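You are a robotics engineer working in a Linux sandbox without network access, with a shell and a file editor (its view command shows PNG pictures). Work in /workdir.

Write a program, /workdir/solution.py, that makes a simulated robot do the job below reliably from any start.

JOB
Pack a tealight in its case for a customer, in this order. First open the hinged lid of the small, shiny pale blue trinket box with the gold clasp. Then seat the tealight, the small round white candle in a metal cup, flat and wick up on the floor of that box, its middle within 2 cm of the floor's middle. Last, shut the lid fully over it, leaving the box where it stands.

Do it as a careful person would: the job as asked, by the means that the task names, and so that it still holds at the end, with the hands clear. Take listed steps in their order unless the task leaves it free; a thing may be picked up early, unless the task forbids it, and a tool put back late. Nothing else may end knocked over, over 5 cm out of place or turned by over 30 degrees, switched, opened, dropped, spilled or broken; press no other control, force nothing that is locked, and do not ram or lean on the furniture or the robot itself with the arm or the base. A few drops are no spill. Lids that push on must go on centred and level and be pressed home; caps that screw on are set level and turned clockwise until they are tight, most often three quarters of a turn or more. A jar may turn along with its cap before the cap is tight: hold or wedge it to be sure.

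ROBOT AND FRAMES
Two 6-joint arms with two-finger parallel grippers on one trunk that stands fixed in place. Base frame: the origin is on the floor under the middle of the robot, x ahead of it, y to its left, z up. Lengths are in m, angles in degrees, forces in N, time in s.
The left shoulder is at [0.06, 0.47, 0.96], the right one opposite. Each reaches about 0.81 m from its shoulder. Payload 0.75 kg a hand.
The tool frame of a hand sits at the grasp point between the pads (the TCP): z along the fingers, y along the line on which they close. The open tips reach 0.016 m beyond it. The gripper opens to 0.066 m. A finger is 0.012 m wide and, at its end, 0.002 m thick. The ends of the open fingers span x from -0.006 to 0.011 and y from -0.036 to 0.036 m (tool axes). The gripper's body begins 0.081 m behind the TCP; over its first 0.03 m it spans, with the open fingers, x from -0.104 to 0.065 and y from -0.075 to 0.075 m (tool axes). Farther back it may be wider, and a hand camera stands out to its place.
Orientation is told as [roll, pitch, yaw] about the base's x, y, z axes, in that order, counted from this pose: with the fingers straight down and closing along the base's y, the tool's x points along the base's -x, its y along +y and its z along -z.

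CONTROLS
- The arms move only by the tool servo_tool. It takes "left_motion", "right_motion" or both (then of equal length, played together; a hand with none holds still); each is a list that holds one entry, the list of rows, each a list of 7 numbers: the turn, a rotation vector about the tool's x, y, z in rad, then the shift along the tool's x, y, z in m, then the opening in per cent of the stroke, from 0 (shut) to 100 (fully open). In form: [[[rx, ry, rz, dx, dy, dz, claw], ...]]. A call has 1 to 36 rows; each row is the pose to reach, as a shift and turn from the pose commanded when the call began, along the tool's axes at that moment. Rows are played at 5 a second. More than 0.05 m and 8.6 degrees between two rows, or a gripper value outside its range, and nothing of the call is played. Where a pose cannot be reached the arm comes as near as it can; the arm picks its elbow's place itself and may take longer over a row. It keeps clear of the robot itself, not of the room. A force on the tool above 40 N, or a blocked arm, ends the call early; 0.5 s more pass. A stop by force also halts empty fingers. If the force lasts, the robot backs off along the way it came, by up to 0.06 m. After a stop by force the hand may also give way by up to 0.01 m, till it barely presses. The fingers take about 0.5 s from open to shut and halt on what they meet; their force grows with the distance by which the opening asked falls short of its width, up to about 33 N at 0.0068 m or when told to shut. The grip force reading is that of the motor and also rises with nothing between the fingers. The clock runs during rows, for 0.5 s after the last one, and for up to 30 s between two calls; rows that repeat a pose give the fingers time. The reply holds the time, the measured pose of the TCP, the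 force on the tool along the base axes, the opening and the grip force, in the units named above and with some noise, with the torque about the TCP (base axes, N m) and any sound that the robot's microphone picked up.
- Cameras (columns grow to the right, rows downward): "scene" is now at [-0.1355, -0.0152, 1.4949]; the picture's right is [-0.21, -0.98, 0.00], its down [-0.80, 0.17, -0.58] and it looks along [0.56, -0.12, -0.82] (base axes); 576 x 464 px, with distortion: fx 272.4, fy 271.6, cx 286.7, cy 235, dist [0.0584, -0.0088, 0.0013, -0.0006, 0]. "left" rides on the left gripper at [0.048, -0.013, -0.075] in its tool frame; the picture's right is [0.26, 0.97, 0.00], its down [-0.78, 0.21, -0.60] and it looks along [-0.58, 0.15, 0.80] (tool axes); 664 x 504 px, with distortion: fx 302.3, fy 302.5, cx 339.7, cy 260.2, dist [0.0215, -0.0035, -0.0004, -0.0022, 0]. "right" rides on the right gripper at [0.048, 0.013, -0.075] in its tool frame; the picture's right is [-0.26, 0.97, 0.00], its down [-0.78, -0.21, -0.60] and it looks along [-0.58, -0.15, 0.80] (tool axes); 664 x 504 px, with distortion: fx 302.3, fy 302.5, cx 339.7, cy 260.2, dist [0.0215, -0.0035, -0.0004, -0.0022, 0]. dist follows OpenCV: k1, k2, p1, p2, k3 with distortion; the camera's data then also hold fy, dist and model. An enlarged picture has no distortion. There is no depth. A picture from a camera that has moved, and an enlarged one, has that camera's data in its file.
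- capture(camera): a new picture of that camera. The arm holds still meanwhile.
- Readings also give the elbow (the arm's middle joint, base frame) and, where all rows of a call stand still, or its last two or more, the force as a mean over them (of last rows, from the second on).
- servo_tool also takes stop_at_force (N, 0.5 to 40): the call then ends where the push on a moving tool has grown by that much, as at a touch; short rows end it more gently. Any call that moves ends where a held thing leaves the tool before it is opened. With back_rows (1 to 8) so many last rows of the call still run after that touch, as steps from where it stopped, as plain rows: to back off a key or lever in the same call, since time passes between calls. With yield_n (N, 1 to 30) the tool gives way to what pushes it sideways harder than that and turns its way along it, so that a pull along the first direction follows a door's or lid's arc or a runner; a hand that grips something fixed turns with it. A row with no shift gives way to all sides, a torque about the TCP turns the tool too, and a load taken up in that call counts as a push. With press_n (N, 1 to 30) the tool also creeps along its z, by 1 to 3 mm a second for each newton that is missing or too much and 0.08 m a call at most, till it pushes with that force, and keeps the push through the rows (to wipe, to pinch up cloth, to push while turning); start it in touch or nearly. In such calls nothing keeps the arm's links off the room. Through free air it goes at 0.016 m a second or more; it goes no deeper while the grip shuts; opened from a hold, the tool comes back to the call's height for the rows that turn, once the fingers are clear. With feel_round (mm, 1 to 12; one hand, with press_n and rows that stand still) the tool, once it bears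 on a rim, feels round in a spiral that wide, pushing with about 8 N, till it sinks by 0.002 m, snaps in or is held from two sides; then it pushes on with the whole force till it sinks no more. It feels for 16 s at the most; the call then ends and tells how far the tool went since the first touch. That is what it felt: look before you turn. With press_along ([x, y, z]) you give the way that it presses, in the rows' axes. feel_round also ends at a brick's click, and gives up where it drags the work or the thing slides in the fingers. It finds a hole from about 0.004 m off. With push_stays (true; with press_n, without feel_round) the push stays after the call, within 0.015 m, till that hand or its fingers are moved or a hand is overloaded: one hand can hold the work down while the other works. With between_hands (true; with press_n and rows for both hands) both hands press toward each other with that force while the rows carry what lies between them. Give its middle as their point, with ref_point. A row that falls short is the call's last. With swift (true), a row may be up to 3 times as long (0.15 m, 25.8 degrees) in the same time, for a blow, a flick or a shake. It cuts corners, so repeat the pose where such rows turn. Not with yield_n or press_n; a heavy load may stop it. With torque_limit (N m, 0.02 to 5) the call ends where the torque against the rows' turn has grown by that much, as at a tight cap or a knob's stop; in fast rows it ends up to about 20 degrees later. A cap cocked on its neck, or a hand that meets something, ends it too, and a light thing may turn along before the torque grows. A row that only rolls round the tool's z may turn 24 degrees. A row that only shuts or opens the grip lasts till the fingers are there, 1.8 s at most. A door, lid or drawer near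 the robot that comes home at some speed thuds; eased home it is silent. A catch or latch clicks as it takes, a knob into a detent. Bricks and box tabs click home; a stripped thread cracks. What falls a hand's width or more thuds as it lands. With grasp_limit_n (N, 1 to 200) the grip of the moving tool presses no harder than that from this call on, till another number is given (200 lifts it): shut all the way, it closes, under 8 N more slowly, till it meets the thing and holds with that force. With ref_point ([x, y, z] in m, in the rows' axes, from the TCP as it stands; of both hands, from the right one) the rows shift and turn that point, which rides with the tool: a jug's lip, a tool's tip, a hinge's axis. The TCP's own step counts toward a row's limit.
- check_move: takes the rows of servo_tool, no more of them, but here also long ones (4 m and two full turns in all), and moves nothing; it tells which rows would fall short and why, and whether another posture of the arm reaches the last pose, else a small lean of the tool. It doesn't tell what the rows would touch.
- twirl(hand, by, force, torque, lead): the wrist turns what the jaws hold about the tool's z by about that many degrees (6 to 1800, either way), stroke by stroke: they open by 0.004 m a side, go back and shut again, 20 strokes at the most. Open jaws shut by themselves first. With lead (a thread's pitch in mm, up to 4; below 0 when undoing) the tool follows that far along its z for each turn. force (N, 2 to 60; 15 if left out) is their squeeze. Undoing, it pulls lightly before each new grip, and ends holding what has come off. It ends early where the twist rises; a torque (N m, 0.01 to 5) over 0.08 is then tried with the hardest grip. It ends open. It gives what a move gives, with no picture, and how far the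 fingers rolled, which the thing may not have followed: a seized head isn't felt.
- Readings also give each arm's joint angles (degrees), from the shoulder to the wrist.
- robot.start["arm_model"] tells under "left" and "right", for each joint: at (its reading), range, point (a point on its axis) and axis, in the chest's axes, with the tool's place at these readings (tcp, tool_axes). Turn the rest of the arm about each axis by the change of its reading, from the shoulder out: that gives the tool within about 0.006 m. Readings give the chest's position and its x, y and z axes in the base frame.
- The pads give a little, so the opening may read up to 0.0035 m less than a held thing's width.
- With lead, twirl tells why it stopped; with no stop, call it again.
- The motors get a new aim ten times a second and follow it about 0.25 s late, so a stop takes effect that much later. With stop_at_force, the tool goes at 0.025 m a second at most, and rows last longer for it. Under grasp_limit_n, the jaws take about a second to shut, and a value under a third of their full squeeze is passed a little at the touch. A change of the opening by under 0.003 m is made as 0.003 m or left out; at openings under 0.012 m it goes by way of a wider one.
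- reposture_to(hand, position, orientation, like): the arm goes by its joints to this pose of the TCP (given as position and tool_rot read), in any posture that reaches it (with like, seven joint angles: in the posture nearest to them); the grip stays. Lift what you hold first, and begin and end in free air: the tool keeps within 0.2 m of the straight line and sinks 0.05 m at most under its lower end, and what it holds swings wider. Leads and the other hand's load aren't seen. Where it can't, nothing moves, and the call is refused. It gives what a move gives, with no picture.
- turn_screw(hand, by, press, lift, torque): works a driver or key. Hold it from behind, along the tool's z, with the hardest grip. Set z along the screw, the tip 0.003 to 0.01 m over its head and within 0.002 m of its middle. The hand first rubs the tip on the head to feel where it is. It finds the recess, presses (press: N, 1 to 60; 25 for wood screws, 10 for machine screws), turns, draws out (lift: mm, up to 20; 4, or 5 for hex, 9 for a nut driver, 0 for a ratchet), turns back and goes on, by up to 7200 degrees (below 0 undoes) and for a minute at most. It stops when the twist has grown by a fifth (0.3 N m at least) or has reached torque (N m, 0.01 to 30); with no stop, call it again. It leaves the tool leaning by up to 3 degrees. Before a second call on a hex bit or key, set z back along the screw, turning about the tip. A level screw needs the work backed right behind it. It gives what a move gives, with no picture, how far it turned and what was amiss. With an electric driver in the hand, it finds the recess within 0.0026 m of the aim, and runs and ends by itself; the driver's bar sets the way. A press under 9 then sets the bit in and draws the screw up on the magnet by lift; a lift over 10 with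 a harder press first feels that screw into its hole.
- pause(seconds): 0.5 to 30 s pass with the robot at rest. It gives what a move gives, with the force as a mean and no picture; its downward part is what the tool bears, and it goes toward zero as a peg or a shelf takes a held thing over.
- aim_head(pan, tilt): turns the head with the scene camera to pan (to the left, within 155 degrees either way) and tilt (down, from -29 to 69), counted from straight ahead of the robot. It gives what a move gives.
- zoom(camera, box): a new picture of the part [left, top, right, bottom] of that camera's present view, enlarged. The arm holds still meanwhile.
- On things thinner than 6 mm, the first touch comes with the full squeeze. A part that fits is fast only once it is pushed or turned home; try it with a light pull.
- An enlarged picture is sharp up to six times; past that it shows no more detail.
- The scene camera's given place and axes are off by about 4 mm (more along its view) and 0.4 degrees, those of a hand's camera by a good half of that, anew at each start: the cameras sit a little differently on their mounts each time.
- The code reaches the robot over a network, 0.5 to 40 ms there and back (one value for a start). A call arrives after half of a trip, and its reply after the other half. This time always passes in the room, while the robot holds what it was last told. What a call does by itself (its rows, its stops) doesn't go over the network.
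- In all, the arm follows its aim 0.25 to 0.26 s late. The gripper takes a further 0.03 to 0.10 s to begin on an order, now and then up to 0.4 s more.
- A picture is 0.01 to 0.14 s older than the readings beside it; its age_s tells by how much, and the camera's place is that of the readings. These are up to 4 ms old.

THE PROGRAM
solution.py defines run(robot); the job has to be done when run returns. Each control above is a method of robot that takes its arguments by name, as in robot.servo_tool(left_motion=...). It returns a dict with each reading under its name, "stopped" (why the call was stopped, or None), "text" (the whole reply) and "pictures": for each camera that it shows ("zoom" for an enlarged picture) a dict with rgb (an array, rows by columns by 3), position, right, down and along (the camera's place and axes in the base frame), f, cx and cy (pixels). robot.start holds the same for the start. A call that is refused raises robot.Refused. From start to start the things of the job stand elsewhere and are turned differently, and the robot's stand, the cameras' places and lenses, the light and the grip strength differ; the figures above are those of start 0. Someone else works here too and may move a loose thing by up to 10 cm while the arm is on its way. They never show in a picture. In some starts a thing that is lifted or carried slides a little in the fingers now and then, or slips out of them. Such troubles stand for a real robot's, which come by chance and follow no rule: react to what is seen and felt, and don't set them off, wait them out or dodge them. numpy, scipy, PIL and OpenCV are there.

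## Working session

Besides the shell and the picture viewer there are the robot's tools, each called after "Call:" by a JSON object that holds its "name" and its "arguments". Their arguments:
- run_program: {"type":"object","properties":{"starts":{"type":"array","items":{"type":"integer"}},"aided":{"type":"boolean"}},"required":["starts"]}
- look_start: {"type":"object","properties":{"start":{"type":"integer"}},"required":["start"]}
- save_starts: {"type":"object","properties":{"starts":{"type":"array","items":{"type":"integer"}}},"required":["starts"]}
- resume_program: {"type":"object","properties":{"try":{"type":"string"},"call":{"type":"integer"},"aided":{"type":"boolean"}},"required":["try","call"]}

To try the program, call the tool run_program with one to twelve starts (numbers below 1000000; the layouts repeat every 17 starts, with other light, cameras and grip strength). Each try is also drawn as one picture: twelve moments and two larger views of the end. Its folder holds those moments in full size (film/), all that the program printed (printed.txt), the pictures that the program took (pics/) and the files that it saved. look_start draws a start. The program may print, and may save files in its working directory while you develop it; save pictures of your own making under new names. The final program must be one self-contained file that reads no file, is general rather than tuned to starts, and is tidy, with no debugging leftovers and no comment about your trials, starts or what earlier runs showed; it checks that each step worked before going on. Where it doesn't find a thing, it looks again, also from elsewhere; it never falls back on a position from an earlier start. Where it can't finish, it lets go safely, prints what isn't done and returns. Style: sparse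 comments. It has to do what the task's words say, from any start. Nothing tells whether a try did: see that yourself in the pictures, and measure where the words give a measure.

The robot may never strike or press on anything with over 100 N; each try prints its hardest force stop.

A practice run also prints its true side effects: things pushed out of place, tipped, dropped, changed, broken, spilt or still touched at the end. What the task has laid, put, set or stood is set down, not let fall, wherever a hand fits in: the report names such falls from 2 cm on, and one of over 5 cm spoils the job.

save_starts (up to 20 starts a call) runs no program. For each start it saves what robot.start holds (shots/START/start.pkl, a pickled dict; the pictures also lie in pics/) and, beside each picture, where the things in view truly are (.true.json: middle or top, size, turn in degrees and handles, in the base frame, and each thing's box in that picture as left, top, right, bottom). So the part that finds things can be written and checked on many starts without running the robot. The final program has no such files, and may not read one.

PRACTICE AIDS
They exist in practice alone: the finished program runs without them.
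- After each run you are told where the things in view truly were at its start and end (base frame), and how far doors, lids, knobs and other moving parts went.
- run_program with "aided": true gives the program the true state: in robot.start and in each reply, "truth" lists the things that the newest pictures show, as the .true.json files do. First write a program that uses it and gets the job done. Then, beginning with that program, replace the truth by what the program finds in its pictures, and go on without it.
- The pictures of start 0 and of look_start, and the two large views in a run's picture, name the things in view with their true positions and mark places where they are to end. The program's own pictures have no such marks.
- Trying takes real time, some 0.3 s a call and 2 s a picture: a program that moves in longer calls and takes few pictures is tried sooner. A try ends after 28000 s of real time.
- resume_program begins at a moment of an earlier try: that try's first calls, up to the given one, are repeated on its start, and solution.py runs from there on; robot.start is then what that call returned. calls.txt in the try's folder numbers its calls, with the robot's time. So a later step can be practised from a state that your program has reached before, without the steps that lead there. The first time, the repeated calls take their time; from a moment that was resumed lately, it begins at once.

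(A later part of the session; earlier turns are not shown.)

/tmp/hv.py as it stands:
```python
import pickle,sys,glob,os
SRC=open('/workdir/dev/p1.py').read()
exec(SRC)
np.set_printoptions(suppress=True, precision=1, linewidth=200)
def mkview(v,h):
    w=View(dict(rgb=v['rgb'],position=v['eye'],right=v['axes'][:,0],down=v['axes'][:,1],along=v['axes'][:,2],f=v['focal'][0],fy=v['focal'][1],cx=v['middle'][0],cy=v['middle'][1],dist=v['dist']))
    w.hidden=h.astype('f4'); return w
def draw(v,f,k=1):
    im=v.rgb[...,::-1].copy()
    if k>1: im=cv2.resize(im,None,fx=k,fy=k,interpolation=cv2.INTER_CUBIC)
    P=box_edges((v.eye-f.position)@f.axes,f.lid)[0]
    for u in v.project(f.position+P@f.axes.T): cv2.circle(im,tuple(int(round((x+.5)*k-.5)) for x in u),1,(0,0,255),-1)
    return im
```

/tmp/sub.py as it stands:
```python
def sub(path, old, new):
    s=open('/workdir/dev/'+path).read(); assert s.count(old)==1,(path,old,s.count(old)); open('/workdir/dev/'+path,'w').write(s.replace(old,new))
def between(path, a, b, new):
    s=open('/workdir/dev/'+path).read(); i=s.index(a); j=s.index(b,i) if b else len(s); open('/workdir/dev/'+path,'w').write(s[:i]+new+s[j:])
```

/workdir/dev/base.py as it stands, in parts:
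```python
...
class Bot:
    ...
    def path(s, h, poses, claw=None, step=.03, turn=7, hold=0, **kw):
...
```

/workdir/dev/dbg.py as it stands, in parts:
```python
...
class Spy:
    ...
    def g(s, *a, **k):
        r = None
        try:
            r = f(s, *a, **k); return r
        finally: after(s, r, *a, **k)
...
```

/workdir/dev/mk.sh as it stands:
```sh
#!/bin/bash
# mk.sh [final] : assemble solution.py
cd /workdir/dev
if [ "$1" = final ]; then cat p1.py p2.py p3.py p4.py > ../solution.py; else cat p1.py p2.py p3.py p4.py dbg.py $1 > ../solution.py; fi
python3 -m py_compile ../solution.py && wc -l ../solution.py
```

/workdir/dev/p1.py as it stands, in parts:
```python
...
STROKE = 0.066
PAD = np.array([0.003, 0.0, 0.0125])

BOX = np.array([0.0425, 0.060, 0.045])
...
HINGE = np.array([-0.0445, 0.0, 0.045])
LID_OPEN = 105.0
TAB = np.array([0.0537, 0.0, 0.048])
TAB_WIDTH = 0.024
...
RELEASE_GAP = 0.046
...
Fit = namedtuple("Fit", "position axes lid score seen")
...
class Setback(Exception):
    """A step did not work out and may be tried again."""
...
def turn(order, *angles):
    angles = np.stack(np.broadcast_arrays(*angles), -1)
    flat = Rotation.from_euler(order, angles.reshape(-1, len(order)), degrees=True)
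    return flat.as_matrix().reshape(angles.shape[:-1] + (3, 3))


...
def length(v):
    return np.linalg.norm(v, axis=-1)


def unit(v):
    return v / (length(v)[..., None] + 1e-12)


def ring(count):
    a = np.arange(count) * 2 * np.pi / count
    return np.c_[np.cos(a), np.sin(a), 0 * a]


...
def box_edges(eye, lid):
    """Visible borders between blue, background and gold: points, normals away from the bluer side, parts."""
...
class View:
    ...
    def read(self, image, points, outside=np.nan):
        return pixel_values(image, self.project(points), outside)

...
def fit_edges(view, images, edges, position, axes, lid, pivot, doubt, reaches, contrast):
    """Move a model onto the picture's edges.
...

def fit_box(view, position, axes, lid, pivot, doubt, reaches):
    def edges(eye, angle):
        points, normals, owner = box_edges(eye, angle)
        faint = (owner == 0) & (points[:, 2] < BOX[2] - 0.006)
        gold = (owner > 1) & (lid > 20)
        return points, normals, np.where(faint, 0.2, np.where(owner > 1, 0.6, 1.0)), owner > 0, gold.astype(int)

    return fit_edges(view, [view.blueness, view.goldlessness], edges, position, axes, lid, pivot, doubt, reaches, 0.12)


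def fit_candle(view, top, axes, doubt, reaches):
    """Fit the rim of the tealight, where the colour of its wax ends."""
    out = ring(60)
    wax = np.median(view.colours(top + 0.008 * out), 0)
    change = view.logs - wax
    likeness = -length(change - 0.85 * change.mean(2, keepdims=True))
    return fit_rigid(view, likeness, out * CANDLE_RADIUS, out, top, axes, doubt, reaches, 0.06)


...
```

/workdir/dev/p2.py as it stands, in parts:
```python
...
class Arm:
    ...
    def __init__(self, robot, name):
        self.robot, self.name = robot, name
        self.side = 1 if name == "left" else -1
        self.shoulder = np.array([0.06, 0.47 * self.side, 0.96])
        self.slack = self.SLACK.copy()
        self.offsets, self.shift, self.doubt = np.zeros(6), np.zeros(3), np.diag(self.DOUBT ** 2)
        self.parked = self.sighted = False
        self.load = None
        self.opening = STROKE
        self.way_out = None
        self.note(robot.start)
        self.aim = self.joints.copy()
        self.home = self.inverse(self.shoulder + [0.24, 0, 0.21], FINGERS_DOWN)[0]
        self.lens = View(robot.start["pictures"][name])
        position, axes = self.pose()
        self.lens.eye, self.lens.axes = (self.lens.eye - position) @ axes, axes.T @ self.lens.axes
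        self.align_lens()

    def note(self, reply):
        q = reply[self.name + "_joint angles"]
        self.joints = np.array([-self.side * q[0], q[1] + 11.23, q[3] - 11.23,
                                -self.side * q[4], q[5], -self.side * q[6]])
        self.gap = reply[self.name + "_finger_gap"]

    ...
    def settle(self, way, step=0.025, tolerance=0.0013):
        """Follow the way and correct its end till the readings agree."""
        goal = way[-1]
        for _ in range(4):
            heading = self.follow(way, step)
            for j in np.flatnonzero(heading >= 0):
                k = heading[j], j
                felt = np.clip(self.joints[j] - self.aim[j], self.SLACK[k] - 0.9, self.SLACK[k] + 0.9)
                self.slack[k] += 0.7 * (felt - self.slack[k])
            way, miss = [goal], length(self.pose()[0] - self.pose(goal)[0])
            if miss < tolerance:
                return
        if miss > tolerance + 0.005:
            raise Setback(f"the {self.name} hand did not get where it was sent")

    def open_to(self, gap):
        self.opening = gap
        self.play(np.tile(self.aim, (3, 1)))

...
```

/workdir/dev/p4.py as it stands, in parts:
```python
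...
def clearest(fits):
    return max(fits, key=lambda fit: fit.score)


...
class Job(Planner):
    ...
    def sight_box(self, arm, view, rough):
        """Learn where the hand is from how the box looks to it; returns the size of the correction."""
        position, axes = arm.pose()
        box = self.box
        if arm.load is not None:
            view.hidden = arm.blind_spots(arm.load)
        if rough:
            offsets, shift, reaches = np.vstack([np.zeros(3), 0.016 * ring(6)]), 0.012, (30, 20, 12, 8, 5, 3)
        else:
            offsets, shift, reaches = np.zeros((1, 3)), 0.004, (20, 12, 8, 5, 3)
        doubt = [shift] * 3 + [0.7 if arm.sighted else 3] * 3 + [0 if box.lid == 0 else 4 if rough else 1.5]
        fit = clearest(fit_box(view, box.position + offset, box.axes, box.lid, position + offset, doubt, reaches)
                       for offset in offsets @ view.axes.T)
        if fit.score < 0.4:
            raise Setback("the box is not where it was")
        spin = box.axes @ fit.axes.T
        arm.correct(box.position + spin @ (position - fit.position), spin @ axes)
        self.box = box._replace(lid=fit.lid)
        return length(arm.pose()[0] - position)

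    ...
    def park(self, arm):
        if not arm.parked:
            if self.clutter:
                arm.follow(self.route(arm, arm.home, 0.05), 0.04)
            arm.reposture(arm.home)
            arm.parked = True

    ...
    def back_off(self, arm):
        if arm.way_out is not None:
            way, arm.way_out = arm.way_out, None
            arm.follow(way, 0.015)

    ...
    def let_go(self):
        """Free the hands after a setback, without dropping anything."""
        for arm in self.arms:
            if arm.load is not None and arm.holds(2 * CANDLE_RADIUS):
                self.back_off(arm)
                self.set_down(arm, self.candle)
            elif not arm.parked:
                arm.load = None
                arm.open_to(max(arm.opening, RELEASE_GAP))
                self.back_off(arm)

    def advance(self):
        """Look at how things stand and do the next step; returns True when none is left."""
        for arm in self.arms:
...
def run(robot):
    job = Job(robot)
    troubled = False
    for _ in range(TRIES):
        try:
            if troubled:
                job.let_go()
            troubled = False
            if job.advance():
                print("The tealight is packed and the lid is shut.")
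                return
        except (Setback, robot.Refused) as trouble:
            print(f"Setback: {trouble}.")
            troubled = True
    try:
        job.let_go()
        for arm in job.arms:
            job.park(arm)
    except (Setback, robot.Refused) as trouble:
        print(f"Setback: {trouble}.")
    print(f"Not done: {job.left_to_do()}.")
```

```bash
cd /workdir/dev; cp p1.py /tmp/p1_old.py; cat > /tmp/e.py <<'E'
exec(open('/tmp/sub.py').read())
sub('p1.py','PAD = np.array([0.003, 0.0, 0.0125])','PAD = np.array([0.003, 0.0, 0.0135])')
sub('p1.py','TAB = np.array([0.0537, 0.0, 0.048])','TAB = np.array([0.0535, 0.0, 0.048])')
sub('p1.py','''        faint = (owner == 0) & (points[:, 2] < BOX[2] - 0.006)
''','''        lid_up = turn("Y", -angle)[:, 2]
        # Seen at a low angle, the shiny faces mirror the counter.
        mirrors = (owner == 1) & ((points - HINGE) @ lid_up > 0.009) & (unit(eye - points) @ lid_up < 0.35)
        faint = mirrors & ((eye - points) @ lid_up > 0) | (owner == 0) & (points[:, 2] < BOX[2] - 0.006)
''')
E
python3 /tmp/e.py
cat > /tmp/t2.py <<'E'
exec(open('/tmp/hv.py').read())
OLD={}; exec(open('/tmp/p1_old.py').read(),OLD)
from multiprocessing import Pool
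def do(run):
    M,S=pickle.load(open(run+'/dbg.pkl','rb')); out=[]
    rnd=np.random.default_rng(1)
    for tag,c,v,h,fits in S:
        if tag!='box': continue
        fs=[f for n,f in fits if 'box' in n]
        if not fs: continue
        ref=Fit(*max(fs,key=lambda f:f[3]))
        if '017_start7' in run and c in(103,105):
            if c==105: continue
            ref=Fit(np.array([.4612,-.1058,.9225]),turn('Z',88.),104.3,0,0)
        if ref.lid<20 and c%3: continue
        w=mkview(v,h); piv=w.eye+w.axes[:,2]*.09
        d=rnd.normal(size=3)*.005; dl=rnd.normal()*1.5*(ref.lid>5)
        r=[]
        for fb in (OLD['fit_box'],fit_box):
            offs=np.vstack([np.zeros(3),.016*ring(6)])@w.axes.T
            F=[fb(w,ref.position+d+o,ref.axes,ref.lid+dl,piv+o,[.012]*3+[1.5]*3+[0 if ref.lid==0 else 4],(30,20,12,8,5,3)) for o in offs]
            f=max(F,key=lambda f:f.score)
            def tab(f): return f.position+f.axes@(HINGE+turn('Y',-f.lid)@(TAB-HINGE))
            bad=[g.score for g in F if length(tab(g)-tab(ref))>.005]
            r+= [length(tab(f)-tab(ref))*1e3,f.lid-ref.lid,f.score,max(bad+[0])]
        e=(w.eye-ref.position)@ref.axes-HINGE
        out.append((os.path.basename(run),c,ref.lid,np.degrees(np.arcsin(unit(e)@turn('Y',-ref.lid)[:,2])),*r))
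    return out
if __name__=='__main__':
    runs=sorted(glob.glob('/workdir/runs/01[67]*'))
    D=sum(Pool(2).map(do,runs,1),[])
    pickle.dump(D,open('/tmp/t2.pkl','wb'))
    for r in sorted(D,key=lambda r:r[3]):
        if max(r[4],r[8])>1.5 or r[10]<.7 or r[10]-r[11]<.15: print(r[0],r[1],'lid %.0f graze %.0f | old %.1f %.1f %.2f bad %.2f | new %.1f %.1f %.2f bad %.2f'%r[2:])
    print(len(D))
E
time OMP_NUM_THREADS=1 python3 /tmp/t2.py
```

```text
016_start1 38 lid 105 graze -71 | old 1.6 1.9 0.97 bad 0.43 | new 1.6 1.9 0.97 bad 0.43
016_start1 48 lid 105 graze -71 | old 1.6 2.0 0.89 bad 0.50 | new 1.6 2.0 0.89 bad 0.50
016_start14 56 lid 105 graze -70 | old 6.1 0.7 0.88 bad 0.88 | new 6.1 0.7 0.88 bad 0.88
016_start13 76 lid 105 graze -69 | old 1.6 1.4 0.92 bad 0.37 | new 1.6 1.4 0.92 bad 0.37
016_start14 54 lid 105 graze -66 | old 1.7 1.2 0.84 bad 0.00 | new 1.7 1.2 0.84 bad 0.00
016_start1 36 lid 105 graze -66 | old 1.8 1.5 0.88 bad 0.00 | new 1.8 1.5 0.88 bad 0.00
016_start9 39 lid 105 graze -63 | old 2.6 1.4 0.82 bad 0.00 | new 2.6 1.4 0.82 bad 0.00
016_start9 53 lid 105 graze -57 | old 0.4 -0.4 0.68 bad 0.00 | new 0.4 -0.4 0.68 bad 0.00
017_start3 30 lid 102 graze -56 | old 0.1 -0.1 0.63 bad 0.31 | new 0.1 -0.1 0.63 bad 0.31
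017_start4 30 lid 105 graze -54 | old 0.4 0.1 0.69 bad 0.00 | new 0.4 0.1 0.69 bad 0.00
016_start14 70 lid 105 graze -46 | old 2.0 -1.6 0.89 bad 0.65 | new 2.0 -1.6 0.89 bad 0.65
016_start8 42 lid 105 graze -25 | old 1.6 -1.3 0.81 bad 0.39 | new 1.6 -1.3 0.81 bad 0.39
016_start8 48 lid 105 graze -22 | old 2.0 -1.5 0.83 bad 0.37 | new 2.0 -1.5 0.83 bad 0.37
016_start8 40 lid 105 graze -6 | old 0.2 -0.7 0.69 bad 0.45 | new 0.2 -0.7 0.69 bad 0.45
017_start7 103 lid 104 graze 7 | old 22.6 6.5 0.74 bad 0.74 | new 2.2 1.3 0.80 bad 0.66
017_start1 90 lid 0 graze 13 | old 0.1 0.0 0.64 bad 0.58 | new 4.9 0.0 0.66 bad 0.51
017_start1 129 lid 0 graze 15 | old 3.5 0.0 0.76 bad 0.00 | new 2.3 0.0 0.64 bad 0.36
016_start4 123 lid 0 graze 16 | old 0.8 0.0 0.70 bad 0.00 | new 0.9 0.0 0.50 bad 0.49
016_start10 15 lid 0 graze 16 | old 1.5 0.0 0.82 bad 0.62 | new 2.2 0.0 0.78 bad 0.48
016_start14 30 lid 0 graze 16 | old 0.1 0.0 0.76 bad 0.48 | new 0.2 0.0 0.70 bad 0.34
016_start4 108 lid 0 graze 18 | old 1.2 0.0 0.70 bad 0.63 | new 1.7 0.0 0.54 bad 0.50
016_start4 168 lid 0 graze 18 | old 0.5 0.0 0.73 bad 0.62 | new 0.5 0.0 0.57 bad 0.46
016_start4 45 lid 0 graze 19 | old 0.3 0.0 0.77 bad 0.62 | new 0.3 0.0 0.70 bad 0.52
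016_start4 135 lid 0 graze 19 | old 0.8 0.0 0.78 bad 0.65 | new 0.4 0.0 0.70 bad 0.56
016_start4 150 lid 0 graze 19 | old 0.3 0.0 0.77 bad 0.64 | new 0.6 0.0 0.70 bad 0.55
016_start4 183 lid 0 graze 20 | old 1.0 0.0 0.76 bad 0.00 | new 2.5 0.0 0.72 bad 0.50
016_start4 60 lid 0 graze 20 | old 1.2 0.0 0.75 bad 0.67 | new 1.4 0.0 0.69 bad 0.59
017_start14 120 lid 0 graze 21 | old 2.4 0.0 0.88 bad 0.67 | new 2.3 0.0 0.84 bad 0.60
017_start14 48 lid 0 graze 21 | old 1.7 0.0 0.88 bad 0.71 | new 0.8 0.0 0.85 bad 0.67
016_start4 165 lid 0 graze 22 | old 0.2 0.0 0.80 bad 0.58 | new 0.1 0.0 0.74 bad 0.65
017_start2 69 lid 105 graze 25 | old 0.3 -0.1 0.64 bad 0.39 | new 0.3 -0.1 0.66 bad 0.39
017_start2 139 lid 103 graze 25 | old 0.3 -0.0 0.56 bad 0.39 | new 0.3 -0.0 0.56 bad 0.39
017_start2 32 lid 105 graze 25 | old 0.7 0.5 0.58 bad 0.40 | new 0.7 0.5 0.58 bad 0.40
017_start2 67 lid 105 graze 26 | old 0.5 -0.4 0.59 bad 0.26 | new 0.5 -0.4 0.59 bad 0.26
017_start2 137 lid 103 graze 27 | old 0.2 -0.4 0.60 bad 0.37 | new 0.2 -0.4 0.60 bad 0.37
017_start2 106 lid 105 graze 29 | old 0.4 -0.5 0.60 bad 0.18 | new 0.4 -0.5 0.60 bad 0.18
017_start2 30 lid 105 graze 30 | old 0.7 1.1 0.63 bad 0.00 | new 0.7 1.1 0.63 bad 0.00
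109
real	0m25.153s
user	0m47.534s
sys	0m0.676s
```

```bash
cd /workdir/dev; cat > /tmp/e.py <<'E'
exec(open('/tmp/sub.py').read())
between('p1.py','def fit_box(','def fit_candle(','''def fit_box(view, position, axes, lid, pivot, doubt, reaches):
    def edges(eye, angle):
        points, normals, owner = box_edges(eye, angle)
        # Seen at a low angle, the shiny walls and the top of the open lid mirror the counter.
        mirrors = (owner == 0) & (points[:, 2] < BOX[2] - 0.006)
        if lid > 20:
            top = turn("Y", -angle)[:, 2]
            rise = unit(eye - points) @ top
            mirrors |= (owner == 1) & ((points - HINGE) @ top > 0.009) & (rise > 0) & (rise < 0.35)
        trust = np.where(mirrors, 0.2, np.where(owner > 1, 0.6, 1.0))
        return points, normals, trust, owner > 0, ((owner > 1) & (lid > 20)).astype(int)

    return fit_edges(view, [view.blueness, view.goldlessness], edges, position, axes, lid, pivot, doubt, reaches, 0.12)


''')
sub('p2.py','''        self.offsets, self.shift, self.doubt = np.zeros(6), np.zeros(3), np.diag(self.DOUBT ** 2)
        self.parked = self.sighted = False
''','''        self.forget()
        self.parked = False
''')
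sub('p2.py','''    def note(self, reply):''','''    def forget(self):
        self.offsets, self.shift, self.doubt = np.zeros(6), np.zeros(3), np.diag(self.DOUBT ** 2)
        self.sighted = False

    def note(self, reply):''')
sub('p2.py','''            if miss < tolerance:
                return
''','''            if not tolerance < miss < tolerance + 0.009:
                break
''')
between('p4.py','        fit = clearest(fit_box(view, box.position + offset','        spin = box.axes','''        fits = [fit_box(view, box.position + offset, box.axes, box.lid, position + offset, doubt, reaches)
                for offset in offsets @ view.axes.T]
        likely = 0.04 if arm.sighted else 0.07
        fit = max(fits, key=lambda fit: fit.score - (length(fit.position - box.position) / likely) ** 2)
        if fit.score < 0.4 or length(fit.position - box.position) > likely / 2:
            raise Setback("the box is not where it was")
''')
sub('p4.py','self.box = box._replace(lid=fit.lid)','self.box = box._replace(lid=min(fit.lid, LID_OPEN + 0.5))')
sub('p4.py','''                arm.open_to(max(arm.opening, RELEASE_GAP))
                self.back_off(arm)
''','''                arm.open_to(max(arm.opening, RELEASE_GAP))
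                self.back_off(arm)
            self.park(arm)
            arm.forget()
''')
E
python3 /tmp/e.py; grep -n "park" p4.py
```

```text
165:                self.park(other)
166:        arm.parked = False
169:    def park(self, arm):
170:        if not arm.parked:
174:            arm.parked = True
314:            elif not arm.parked:
318:            self.park(arm)
324:            self.park(arm)
361:            job.park(arm)
```

```bash
cd /workdir/dev; cat > /tmp/e.py <<'E'
exec(open('/tmp/sub.py').read())
sub('p4.py','''        job.let_go()
        for arm in job.arms:
            job.park(arm)
    except''','''        job.let_go()
    except''')
E
python3 /tmp/e.py; bash mk.sh
```

```text
1219 ../solution.py
```

Call:
{"name": "run_program", "arguments": {"starts": [34,36,38,39,41,45,46,49,50], "aided": true}}

```text
start 34: the program ran to its end; ended at 235 s after 97 calls; force stops 0; side effects: none; picture: runs/018_start34/film.png
truly, at the start (base frame, m): blue trinket box lid middle [0.329, -0.074, 0.971], turned to -0.0 degrees (shut 0.0, open 105.0); tealight middle [0.415, 0.06, 0.928], turned 27.0 degrees; blue trinket box middle [0.329, -0.074, 0.942], turned -2.0 degrees; artificial tulip middle [0.636, 0.716, 0.935], turned -90.0 degrees; orange-handled panda mug middle [0.64, 0.295, 0.96], turned -90.0 degrees
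truly, at the end (base frame, m): blue trinket box lid middle [0.329, -0.072, 0.971], turned to -0.0 degrees (shut 0.0, open 105.0); tealight middle [0.329, -0.069, 0.933], turned 76.0 degrees; trinket blue top [0.329, -0.072, 0.925], turned -3.0 degrees; sponge middle [0.62, -0.35, 0.936]; artificial tulip middle [0.636, 0.716, 0.935], turned -90.0 degrees; orange-handled panda mug middle [0.64, 0.295, 0.96], turned -90.0 degrees
truly, parts that move: blue trinket box lid turns from 0 (shut) to 105 (open) degrees: -0 at the start, -0 to 100.8 on the way, -0 at the end; spray bottle trigger turns from 0 (shut) to 20 (open) degrees: -0 at the start, -0 to -0 on the way, -0 at the end; purple gift box lid turns from 0 (shut) to 115 (open) degrees: 0.1 at the start, 0.1 to 0.1 on the way, 0.1 at the end
The tealight is packed and the lid is shut.

start 36: the program ran to its end; ended at 311 s after 137 calls; force stops 0; side effects: none; picture: runs/018_start36/film.png
truly, at the start (base frame, m): blue trinket box lid middle [0.409, -0.07, 0.971], turned to -0.0 degrees (shut 0.0, open 105.0); tealight middle [0.408, 0.28, 0.928], turned -149.0 degrees; blue trinket box middle [0.409, -0.07, 0.942], turned 144.0 degrees; purple gift box lid middle [0.658, 0.17, 1.036], turned to 0.1 degrees (shut 0.0, open 115.0); gift box middle [0.664, 0.17, 0.977], turned -90.0 degrees
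truly, at the end (base frame, m): blue trinket box lid middle [0.406, -0.072, 0.971], turned to -0.0 degrees (shut 0.0, open 105.0); tealight middle [0.401, -0.072, 0.933], turned 19.0 degrees; orange-handled panda mug middle [0.676, 0.345, 0.96], turned -90.0 degrees
truly, parts that move: blue trinket box lid turns from 0 (shut) to 105 (open) degrees: -0 at the start, -0 to 105 on the way, -0 at the end; purple gift box lid turns from 0 (shut) to 115 (open) degrees: 0.1 at the start, 0.1 to 0.1 on the way, 0.1 at the end; spray bottle trigger turns from 0 (shut) to 20 (open) degrees: -0 at the start, -0 to -0 on the way, -0 at the end
Setback: the right hand did not get where it was sent.
Setback: the box is not where it was.
The tealight is packed and the lid is shut.

start 38: the program ran to its end; ended at 175 s after 85 calls; force stops 0; side effects: none; picture: runs/018_start38/film.png
truly, at the start (base frame, m): blue trinket box lid middle [0.429, 0.05, 0.971], turned to -0.0 degrees (shut 0.0, open 105.0); tealight middle [0.347, 0.192, 0.928], turned -44.0 degrees; purple gift box lid middle [0.561, 0.17, 1.036], turned to 0.1 degrees (shut 0.0, open 115.0); blue trinket box middle [0.429, 0.05, 0.942], turned 172.0 degrees; gift box middle [0.567, 0.17, 0.977], turned -90.0 degrees; sponge middle [0.57, -0.3, 0.936]; orange-handled panda mug middle [0.579, 0.345, 0.96], turned -90.0 degrees; water jug middle [0.65, -0.56, 1.005], turned 110.0 degrees; spray bottle trigger middle [0.693, -0.33, 1.145], turned to -0.0 degrees (shut 0.0, open 20.0)
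truly, at the end (base frame, m): blue trinket box lid middle [0.429, 0.052, 0.971], turned to -0.0 degrees (shut 0.0, open 105.0); orange-handled panda mug middle [0.579, 0.345, 0.96], turned -90.0 degrees; sponge middle [0.57, -0.3, 0.936]; water jug middle [0.65, -0.56, 1.005], turned 110.0 degrees; artificial tulip middle [0.586, 0.766, 0.935], turned -90.0 degrees; purple gift box lid middle [0.561, 0.17, 1.036], turned to 0.1 degrees (shut 0.0, open 115.0); spray bottle trigger middle [0.693, -0.33, 1.145], turned to -0.0 degrees (shut 0.0, open 20.0); gift box middle [0.567, 0.17, 0.977], turned -90.0 degrees
truly, parts that move: blue trinket box lid turns from 0 (shut) to 105 (open) degrees: -0 at the start, -0 to 105 on the way, -0 at the end; purple gift box lid turns from 0 (shut) to 115 (open) degrees: 0.1 at the start, 0.1 to 0.1 on the way, 0.1 at the end; spray bottle trigger turns from 0 (shut) to 20 (open) degrees: -0 at the start, -0 to -0 on the way, -0 at the end
Setback: stopped in row 18 (left hand): the held thing left the tool; the commanded pose is now the measured one.
The tealight is packed and the lid is shut.

start 39: the program ran to its end; ended at 273 s after 138 calls; force stops 0; side effects: none; picture: runs/018_start39/film.png
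truly, at the start (base frame, m): blue trinket box lid middle [0.424, 0.008, 0.971], turned to -0.0 degrees (shut 0.0, open 105.0); tealight middle [0.413, 0.219, 0.928], turned 55.0 degrees; blue trinket box middle [0.424, 0.008, 0.942], turned 142.0 degrees; purple gift box lid middle [0.582, 0.12, 1.036], turned to 0.1 degrees (shut 0.0, open 115.0); gift box middle [0.588, 0.12, 0.977], turned -90.0 degrees; orange-handled panda mug middle [0.6, 0.295, 0.96], turned -90.0 degrees
truly, at the end (base frame, m): blue trinket box lid middle [0.416, -0.02, 0.971], turned to -0.0 degrees (shut 0.0, open 105.0); tealight middle [0.414, -0.027, 0.933], turned -54.0 degrees; trinket blue top [0.416, -0.02, 0.925], turned 137.0 degrees; orange-handled panda mug middle [0.6, 0.295, 0.96], turned -90.0 degrees; sponge middle [0.62, -0.35, 0.936]; artificial tulip middle [0.636, 0.716, 0.935], turned -90.0 degrees
truly, parts that move: blue trinket box lid turns from 0 (shut) to 105 (open) degrees: -0 at the start, -0 to 100.1 on the way, -0 at the end; purple gift box lid turns from 0 (shut) to 115 (open) degrees: 0.1 at the start, 0.1 to 0.1 on the way, 0.1 at the end; spray bottle trigger turns from 0 (shut) to 20 (open) degrees: -0 at the start, -0 to -0 on the way, -0 at the end
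Setback: the right hand did not get where it was sent.
Setback: the right hand did not get where it was sent.
Setback: the right hand did not get where it was sent.
Setback: stopped in row 7 (left hand): the held thing left the tool; the commanded pose is now the measured one.
Setback: the tealight is not where it was.
The tealight is packed and the lid is shut.

start 41: the program ran to its end; ended at 185 s after 86 calls; force stops 0; side effects: none; picture: runs/018_start41/film.png
truly, at the start (base frame, m): blue trinket box lid middle [0.454, -0.083, 0.971], turned to -0.0 degrees (shut 0.0, open 105.0); tealight middle [0.365, 0.212, 0.928], turned -147.0 degrees; blue trinket box middle [0.454, -0.083, 0.942], turned 176.0 degrees; purple gift box lid middle [0.605, 0.17, 1.036], turned to 0.1 degrees (shut 0.0, open 115.0); gift box middle [0.611, 0.17, 0.977], turned -90.0 degrees
truly, at the end (base frame, m): blue trinket box lid middle [0.455, -0.087, 0.971], turned to -0.0 degrees (shut 0.0, open 105.0); tealight middle [0.456, -0.083, 0.933], turned 59.0 degrees; trinket blue top [0.455, -0.087, 0.925], turned 176.0 degrees; orange-handled panda mug middle [0.623, 0.345, 0.96], turned -90.0 degrees; sponge middle [0.62, -0.3, 0.936]; artificial tulip middle [0.636, 0.766, 0.935], turned -90.0 degrees; purple gift box lid middle [0.605, 0.17, 1.036], turned to 0.1 degrees (shut 0.0, open 115.0)
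truly, parts that move: blue trinket box lid turns from 0 (shut) to 105 (open) degrees: -0 at the start, -0 to 102.2 on the way, -0 at the end; purple gift box lid turns from 0 (shut) to 115 (open) degrees: 0.1 at the start, 0.1 to 0.1 on the way, 0.1 at the end; spray bottle trigger turns from 0 (shut) to 20 (open) degrees: -0 at the start, -0 to -0 on the way, -0 at the end
The tealight is packed and the lid is shut.

start 45: the program ran to its end; ended at 158 s after 73 calls; force stops 0; side effects: none; picture: runs/018_start45/film.png
truly, at the start (base frame, m): blue trinket box lid middle [0.384, 0.009, 0.971], turned to -0.0 degrees (shut 0.0, open 105.0); tealight middle [0.332, 0.195, 0.928], turned -13.0 degrees; blue trinket box middle [0.384, 0.009, 0.942], turned 173.0 degrees; purple gift box lid middle [0.599, 0.202, 1.036], turned to 0.1 degrees (shut 0.0, open 115.0); gift box middle [0.605, 0.202, 0.977], turned -90.0 degrees; sponge middle [0.57, -0.3, 0.936]; orange-handled panda mug middle [0.617, 0.377, 0.96], turned -90.0 degrees
truly, at the end (base frame, m): blue trinket box lid middle [0.385, 0.008, 0.971], turned to -0.0 degrees (shut 0.0, open 105.0); sponge middle [0.57, -0.3, 0.936]; orange-handled panda mug middle [0.617, 0.377, 0.96], turned -90.0 degrees; water jug middle [0.65, -0.56, 1.005], turned 110.0 degrees; artificial tulip middle [0.586, 0.766, 0.935], turned -90.0 degrees; spray bottle trigger middle [0.693, -0.33, 1.145], turned to -0.0 degrees (shut 0.0, open 20.0); purple gift box lid middle [0.599, 0.202, 1.036], turned to 0.1 degrees (shut 0.0, open 115.0)
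truly, parts that move: blue trinket box lid turns from 0 (shut) to 105 (open) degrees: -0 at the start, -0 to 100.8 on the way, -0 at the end; purple gift box lid turns from 0 (shut) to 115 (open) degrees: 0.1 at the start, 0.1 to 0.1 on the way, 0.1 at the end; spray bottle trigger turns from 0 (shut) to 20 (open) degrees: -0 at the start, -0 to -0 on the way, -0 at the end
The tealight is packed and the lid is shut.

start 46: the program ran to its end; ended at 173 s after 84 calls; force stops 0; side effects: none; picture: runs/018_start46/film.png
truly, at the start (base frame, m): blue trinket box lid middle [0.375, -0.08, 0.971], turned to -0.0 degrees (shut 0.0, open 105.0); tealight middle [0.328, 0.115, 0.928], turned -98.0 degrees; blue trinket box middle [0.375, -0.08, 0.942], turned -158.0 degrees; artificial tulip middle [0.586, 0.716, 0.935], turned -90.0 degrees; orange-handled panda mug middle [0.581, 0.295, 0.96], turned -90.0 degrees; purple gift box lid middle [0.563, 0.12, 1.036], turned to 0.1 degrees (shut 0.0, open 115.0); gift box middle [0.569, 0.12, 0.977], turned -90.0 degrees; taper candle middle [0.661, 0.552, 0.931], turned 4.0 degrees; sponge middle [0.57, -0.35, 0.936]
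truly, at the end (base frame, m): blue trinket box lid middle [0.375, -0.083, 0.971], turned to -0.0 degrees (shut 0.0, open 105.0); tealight middle [0.38, -0.086, 0.933], turned -32.0 degrees; trinket blue top [0.375, -0.083, 0.925], turned -158.0 degrees; sponge middle [0.57, -0.35, 0.936]; artificial tulip middle [0.586, 0.716, 0.935], turned -90.0 degrees; orange-handled panda mug middle [0.581, 0.295, 0.96], turned -90.0 degrees; spray bottle trigger middle [0.693, -0.38, 1.145], turned to -0.0 degrees (shut 0.0, open 20.0); water jug middle [0.65, -0.61, 1.005], turned 110.0 degrees; taper candle middle [0.661, 0.552, 0.931], turned 4.0 degrees
truly, parts that move: blue trinket box lid turns from 0 (shut) to 105 (open) degrees: -0 at the start, -0 to 105 on the way, -0 at the end; purple gift box lid turns from 0 (shut) to 115 (open) degrees: 0.1 at the start, 0.1 to 0.1 on the way, 0.1 at the end; spray bottle trigger turns from 0 (shut) to 20 (open) degrees: -0 at the start, -0 to -0 on the way, -0 at the end
The tealight is packed and the lid is shut.

start 49: the program ran to its end; ended at 185 s after 82 calls; force stops 0; side effects: none; picture: runs/018_start49/film.png
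truly, at the start (base frame, m): blue trinket box lid middle [0.362, 0.062, 0.971], turned to -0.0 degrees (shut 0.0, open 105.0); tealight middle [0.316, 0.325, 0.928], turned 131.0 degrees; trinket blue top [0.362, 0.062, 0.925], turned -69.0 degrees; blue trinket box middle [0.362, 0.062, 0.942], turned -69.0 degrees; purple gift box lid middle [0.58, 0.22, 1.036], turned to 0.1 degrees (shut 0.0, open 115.0); gift box middle [0.586, 0.22, 0.977], turned -90.0 degrees; orange-handled panda mug middle [0.598, 0.395, 0.96], turned -90.0 degrees; water jug middle [0.7, -0.51, 1.005], turned 110.0 degrees; sponge middle [0.62, -0.25, 0.936]
truly, at the end (base frame, m): blue trinket box lid middle [0.362, 0.063, 0.971], turned to -0.0 degrees (shut 0.0, open 105.0); orange-handled panda mug middle [0.598, 0.395, 0.96], turned -90.0 degrees; purple gift box lid middle [0.58, 0.22, 1.036], turned to 0.1 degrees (shut 0.0, open 115.0); gift box middle [0.586, 0.22, 0.977], turned -90.0 degrees; water jug middle [0.7, -0.51, 1.005], turned 110.0 degrees
truly, parts that move: blue trinket box lid turns from 0 (shut) to 105 (open) degrees: -0 at the start, -0 to 105 on the way, -0 at the end; purple gift box lid turns from 0 (shut) to 115 (open) degrees: 0.1 at the start, 0.1 to 0.1 on the way, 0.1 at the end
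Setback: the tealight is not where it was.
The tealight is packed and the lid is shut.

start 50: the program ran to its end; ended at 153 s after 70 calls; force stops 0; side effects: none; picture: runs/018_start50/film.png
truly, at the start (base frame, m): blue trinket box lid middle [0.436, -0.067, 0.971], turned to -0.0 degrees (shut 0.0, open 105.0); tealight middle [0.3, 0.126, 0.928], turned -21.0 degrees; blue trinket box middle [0.436, -0.067, 0.942], turned -116.0 degrees; purple gift box lid middle [0.59, 0.27, 1.036], turned to 0.1 degrees (shut 0.0, open 115.0); orange-handled panda mug middle [0.608, 0.445, 0.96], turned -90.0 degrees; gift box middle [0.596, 0.27, 0.977], turned -90.0 degrees; sponge middle [0.62, -0.2, 0.936]
truly, at the end (base frame, m): blue trinket box lid middle [0.439, -0.066, 0.971], turned to -0.0 degrees (shut 0.0, open 105.0); purple gift box lid middle [0.59, 0.27, 1.036], turned to 0.1 degrees (shut 0.0, open 115.0); orange-handled panda mug middle [0.608, 0.445, 0.96], turned -90.0 degrees; gift box middle [0.596, 0.27, 0.977], turned -90.0 degrees; water jug middle [0.7, -0.46, 1.005], turned 110.0 degrees
truly, parts that move: blue trinket box lid turns from 0 (shut) to 105 (open) degrees: -0 at the start, -0 to 102.8 on the way, -0 at the end; purple gift box lid turns from 0 (shut) to 115 (open) degrees: 0.1 at the start, 0.1 to 0.1 on the way, 0.1 at the end; spray bottle trigger turns from 0 (shut) to 20 (open) degrees: -0 at the start, -0 to -0 on the way, -0 at the end
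The tealight is packed and the lid is shut.
```

```bash
cd /workdir/dev; sed -E 's/array\(//g; s/ +/ /g; s/\[ /[/g' ../runs/018_start39/dbg.txt | cut -c1-175 | head -120
```

```text
[5.0 c6] box_near 0.86/183 lid -0.0 ([431.8, 12.7, 920. ]), -127.4)
[5.0 c7] box_near 0.88/184 lid 0.0 ([431.7, 12.7, 920. ]), 52.5)
[5.0 c9] candle_in True 0.72/60 wick 0.71 [421. 226.3 920. ]
[8.9 c10] open 0.046 0.0461
[18.4 c13] sight_box 1 0.92/87 lid 0.0 8.9 r shift [1.7 2.6 0.1] dq [-0.6 0.1 -0.5 1.2 -1. 3.2]
[24.1 c15] sight_box 0 0.89/66 lid 0.0 1.2 r shift [2.2 3.3 -0. ] dq [-0.6 0.1 -0.4 1.2 -1.1 3.3]
[24.1 c15] PLAN right 22 [-28.5 -45.7 -54.5 -0.1 1. 0. ] stretch 0.597
[25.9 c16] follow 0.012 miss [2.7 -0.1 7.5] z 988.7 dq [-0.3 -0.1 -0.9 0.2 0.2 -0.5] gap 0.0461 F [12.3, 17.5, 18.1]
[26.8 c17] follow 0.012 miss [1.4 -1. 7.5] z 988.8 dq [-0.2 -0.8 0.4 0. -0.4 -0.3] gap 0.0461 F [0.5, -1.1, 13.5]
[27.8 c18] follow 0.012 miss [3.4 1. 7.9] z 989.2 dq [-0.2 0.4 -1.9 -0.1 0.6 -0.1] gap 0.0458 F [9.0, 9.6, 17.2]
[28.7 c19] follow 0.012 miss [0.7 -1.1 7.6] z 988.9 dq [-0.1 -0.4 -0.5 -0.2 0.5 0.2] gap 0.0458 F [16.6, 17.6, 10.3]
[28.7 c19] SETBACK the right hand did not get where it was sent
[29.8 c20] open 0.046 0.0458
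[36.9 c24] box_near 0.89/184 lid 0.1 ([432. , 13.4, 920. ]), 52.4)
[36.9 c26] candle_in True 0.68/60 wick 0.71 [421. 226.3 920. ]
[49.2 c30] sight_box 1 0.91/85 lid 0.0 8.8 r shift [2. 3.4 0.2] dq [-0.5 0.2 -0.5 0.9 -0.9 3.4]
[54.9 c32] sight_box 0 0.88/65 lid 0.0 1.4 r shift [2.6 4.5 0.3] dq [-0.5 0.1 -0.3 1. -1. 3.4]
[54.9 c32] PLAN right 23 [-28.6 -38.1 -34.8 -4.3 -2.3 0. ] stretch 0.596
[56.6 c33] follow 0.012 miss [0.6 -0.1 7.1] z 988.4 dq [-0. -0.2 -0.8 -0.1 0.5 0.2] gap 0.0461 F [12.3, 16.4, 19.3]
[57.6 c34] follow 0.012 miss [-0.2 -0.1 7.5] z 988.8 dq [-0. -0.4 -0.5 0.1 0.4 -0. ] gap 0.0461 F [-11.8, -16.0, 6.6]
[58.6 c35] follow 0.012 miss [0.4 0.7 7.5] z 988.8 dq [-0. -0.4 -0.4 0.1 -0. -0. ] gap 0.0461 F [10.3, 14.7, 22.2]
[59.5 c36] follow 0.012 miss [0.6 1.5 7. ] z 988.3 dq [-0. -0.8 0.6 0.2 -1.1 -0.1] gap 0.0461 F [10.7, 15.6, 23.7]
[59.5 c36] SETBACK the right hand did not get where it was sent
[60.6 c37] open 0.046 0.0461
[67.7 c41] box_near 0.85/184 lid 0.2 ([432.6, -4.6, 920. ]), 48.1)
[67.7 c43] candle_in True 0.72/60 wick 0.70 [421. 226.3 920. ]
[78.5 c45] SETBACK the right hand did not get where it was sent
[79.7 c46] open 0.046 0.0461
[85.6 c49] box_near 0.85/184 lid 0.1 ([432.6, -4.7, 920. ]), 48.1)
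[85.6 c51] candle_in True 0.72/60 wick 0.73 [421. 226.3 920. ]
[96.8 c54] sight_box 1 0.92/90 lid 0.0 8.9 r shift [1.4 2.8 0.1] dq [-0.4 0.1 -0.5 0.6 -1.1 3.6]
[102.5 c56] sight_box 0 0.90/67 lid 0.0 1.2 r shift [1.7 3.7 0.1] dq [-0.4 0.1 -0.4 0.7 -1.1 3.6]
[102.5 c56] PLAN right 14 [-26.6 -32.3 -38.3 -3. -1.3 0. ] stretch 0.593
[104.3 c57] follow 0.012 miss [-0.1 2.7 -0.2] z 981.2 dq [0.2 -0.2 0.7 -0.1 -1.3 0.3] gap 0.0461 F [14.8, 19.6, 17.9]
[105.2 c58] follow 0.012 miss [-1. 2.1 0.4] z 981.8 dq [0.2 -0.2 0.5 0. -0.8 0.1] gap 0.0461 F [-16.6, -18.0, -3.3]
[106.1 c59] follow 0.012 miss [-0.4 0.7 0.5] z 981.9 dq [-0. -0.1 0.2 0.3 -0.3 -0.2] gap 0.0461 F [-12.7, -13.1, -3.4]
[109.2 c60] grip right 0.0238 3.1
[116.5 c61] follow 0.012 miss [0.1 -0.3 1.1] z 1072.9 dq [-0.1 0.1 -0.4 0.1 0.6 -0.1] gap 0.0238 F [9.7, 12.8, 6.3]
[117.8 c62] open 0.042 0.0418
[124.9 c66] box_near 0.66/167 lid 100.6 ([426.7, -16.7, 920. ]), 47.8)
[124.9 c68] candle_in True 0.73/60 wick 0.69 [421. 226.3 920. ]
[133.4 c70] sight_candle 1 0.98/60 wick 0.30 10.6 [412. 220.9 920. ] rel [166. 170.6 0. ] l shift [0. 0. 0.9] dq [0. 0. 0. 0. 0. 0.]
[138.7 c72] sight_candle 0 0.98/60 wick 0.40 0.6 [412. 220.9 920. ] rel [166. 170.6 0. ] l shift [0. 0. 1.5] dq [0. 0. 0. 0. 0. 0.]
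[138.7 c72] PLAN left 0 [-115. -13.8 0. 0. 0. 0. ] stretch 0.494
[141.1 c73] follow 0.012 miss [1.5 2.7 0.1] z 940.1 dq [0.3 -0.2 0.3 0.2 -0.3 0.3] gap 0.0661 F [1.8, -2.1, 5.5]
[142.0 c74] follow 0.012 miss [-0.9 1.1 -0.9] z 939.1 dq [0.1 -0.1 0.3 -0.2 -0.1 -0.2] gap 0.0661 F [-7.8, 8.7, -1.3]
[142.9 c75] follow 0.012 miss [-1.7 0.8 -1.6] z 938.3 dq [-0.1 0.1 0.2 -0. 0.2 -0.2] gap 0.0661 F [-11.2, 10.8, -2.1]
[143.8 c76] follow 0.012 miss [-0.6 0.1 -0.4] z 939.5 dq [-0.1 0. 0.1 0.1 0. 0.1] gap 0.0661 F [0.8, -3.1, -6.7]
[146.7 c77] grip left 0.0368 15.7
[148.4 c79] sight_load 0.95/43 wick 0.35 ([3. , 0. , 20.6]), [11.1, -0.3, -56.2])) gap 0.0368
[152.2 c80] !! servo_tool stopped in row 7 (left hand): the held thing left the tool; the commanded pose is now the measured one []
[152.2 c80] SETBACK stopped in row 7 (left hand): the held thing left the tool; the commanded pose is now the measured one
[153.5 c81] open 0.046 0.0464
[159.5 c84] box_near 0.66/167 lid 100.6 ([426.7, -16.7, 920. ]), 47.7)
[159.5 c86] candle_in True 0.76/60 wick 0.74 [432. 195.3 920. ]
[164.7 c87] open 0.066 0.0661
[170.0 c89] SETBACK the tealight is not where it was
[170.0 c89] sight_candle 1 0.00/60 wick 0.03 None [432. 195.3 920. ] rel [160.5 138.7 0. ] l shift [0. 0. 0.] dq [0. 0. 0. 0. 0. 0.]
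[171.2 c90] open 0.066 0.0661
[177.2 c93] box_near 0.66/167 lid 100.6 ([426.7, -16.7, 920. ]), 47.8)
[177.2 c95] candle_in True 0.85/60 wick 0.79 [359.4 184.6 920. ]
[185.6 c97] sight_candle 1 0.97/60 wick 0.38 9.2 [352.1 179. 920. ] rel [94.7 186.8 0. ] l shift [0. 0. -0.7] dq [0. 0. 0. 0. 0. 0.]
[191.0 c99] sight_candle 0 0.98/60 wick 0.42 1.0 [352.2 179.1 920. ] rel [94.8 186.8 0. ] l shift [0. 0. 0.3] dq [0. 0. 0. 0. 0. 0.]
[191.0 c99] PLAN left 0 [31.7 -13.7 0.2 0. 0. 0. ] stretch 0.481
[193.3 c100] follow 0.012 miss [-0.7 -1.3 0.4] z 940.4 dq [-0.3 -0.1 0.1 0.1 -0.2 -0.1] gap 0.0661 F [0.7, -1.1, 5.7]
[194.2 c101] follow 0.012 miss [-0.7 -1.3 -0.3] z 939.7 dq [-0.3 -0. 0.1 0.1 -0.2 -0.1] gap 0.0661 F [-3.9, 2.3, 3.0]
[195.1 c102] follow 0.012 miss [0.6 0. -0.3] z 939.8 dq [0. -0. 0.1 -0. -0.2 0.2] gap 0.0661 F [-6.3, 4.2, 0.6]
[198.0 c103] grip left 0.0368 11.9
[199.9 c105] sight_load 0.95/40 wick 0.39 ([3.3, 0. , 9.9]), [14.6, 0.7, -55.4])) gap 0.0368
[211.3 c109] sight_load 0.93/39 wick 0.47 ([3.7, -0.1, 9.2]), [15. , 0.1, -55.3])) gap 0.0368
[211.3 c109] sight_box 1 0.85/73 lid 101.2 8.6 l shift [-0.7 1.9 0. ] dq [0.6 -0.1 0.1 0.5 -0.5 -0.2]
[217.3 c111] sight_load 0.95/40 wick 0.37 ([3.7, -0. , 9.1]), [15.1, 1.6, -55.2])) gap 0.0368
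[217.3 c111] sight_box 0 0.76/58 lid 101.3 2.4 l shift [0.3 1.1 -0.4] dq [0.6 -0. 0.3 0.3 -0.9 -0.2]
[217.3 c111] PLAN left 63 [-118. 18.7 7. 6.4 -1.3 -2.1] stretch 0.591
[219.3 c112] follow 0.012 miss [-0.8 -0.5 3.2] z 973.8 dq [-0.1 0.1 -0.8 0.2 0.7 -0.1] gap 0.0368 F [-7.7, 9.8, -0.3]
[220.2 c113] follow 0.012 miss [-1.1 1.3 -4.9] z 965.6 dq [0.1 0.1 0.7 -0.2 -0. 0.1] gap 0.0368 F [22.4, -26.6, 5.1]
[221.1 c114] follow 0.012 miss [0.3 0. 1.9] z 972.5 dq [0.1 0.1 -0.5 -0.1 0.4 -0.2] gap 0.0368 F [3.7, -4.5, -3.4]
[222.8 c115] follow 0.005 miss [-0.7 0.7 0.9] z 950.8 dq [0. -0.6 1.1 -0.1 -0.6 0.2] gap 0.0368 F [-12.1, 14.6, 1.0]
[223.8 c116] follow 0.005 miss [-0.3 1.2 4.8] z 951.7 dq [0. -0.6 0.1 0.1 0.3 0. ] gap 0.0368 F [-17.2, 20.2, -0.7]
[225.4 c117] open 0.046 0.0458
[227.3 c119] sight_box 0 0.81/109 lid 100.8 1.0 l shift [0.7 1.7 -0.6] dq [0.7 -0. 0.3 0.2 -1.1 -0.2]
[227.3 c119] sight_candle 0 0.97/60 wick 0.56 5.7 [424.2 -21.7 925. ] rel [-5.4 -1.5 5. ] l shift [0.7 1.7 -0.6] dq [0.7 -0. 0.3 0.2 -1.1 -0.2]
[233.4 c122] box_near 0.65/167 lid 100.7 ([426.7, -16.7, 920. ]), 47.8)
[236.2 c123] open 0.046 0.0458
[242.0 c125] sight_box 1 0.57/134 lid 98.7 10.4 r shift [2.7 4.3 0.7] dq [-0.6 0.2 -1. 0.6 -0.1 3.5]
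[248.6 c128] sight_box 0 0.58/136 lid 99.0 0.8 r shift [2.3 4.3 0.7] dq [-0.6 0.2 -1. 0.6 -0. 3.5]
[248.6 c128] PLAN right 11 [-24.9 -30.4 -29. -15.7 -1.4 0. ] stretch 0.585
[250.4 c129] follow 0.012 miss [0.6 1.2 -0.7] z 1073.9 dq [0. 0.5 -0.6 0.1 0.5 -0.1] gap 0.0458 F [-2.5, -1.0, 3.0]
[251.3 c130] follow 0.012 miss [-0.4 0. -0.7] z 1073.8 dq [0. -0. 0.2 0.1 -0.1 0.1] gap 0.0458 F [11.0, 14.0, 2.9]
[254.2 c131] grip right 0.0238 3.0
[264.3 c133] follow 0.012 miss [-1. 0.1 5. ] z 983.9 dq [0.2 -1. 1.1 -0.5 -0.9 0.6] gap 0.0238 F [-1.6, -1.4, 6.1]
[265.6 c134] open 0.042 0.0418
[272.6 c138] box_near 0.84/184 lid 0.0 ([423.5, -15.5, 920. ]), 47.6)
[272.6 c138] end
```

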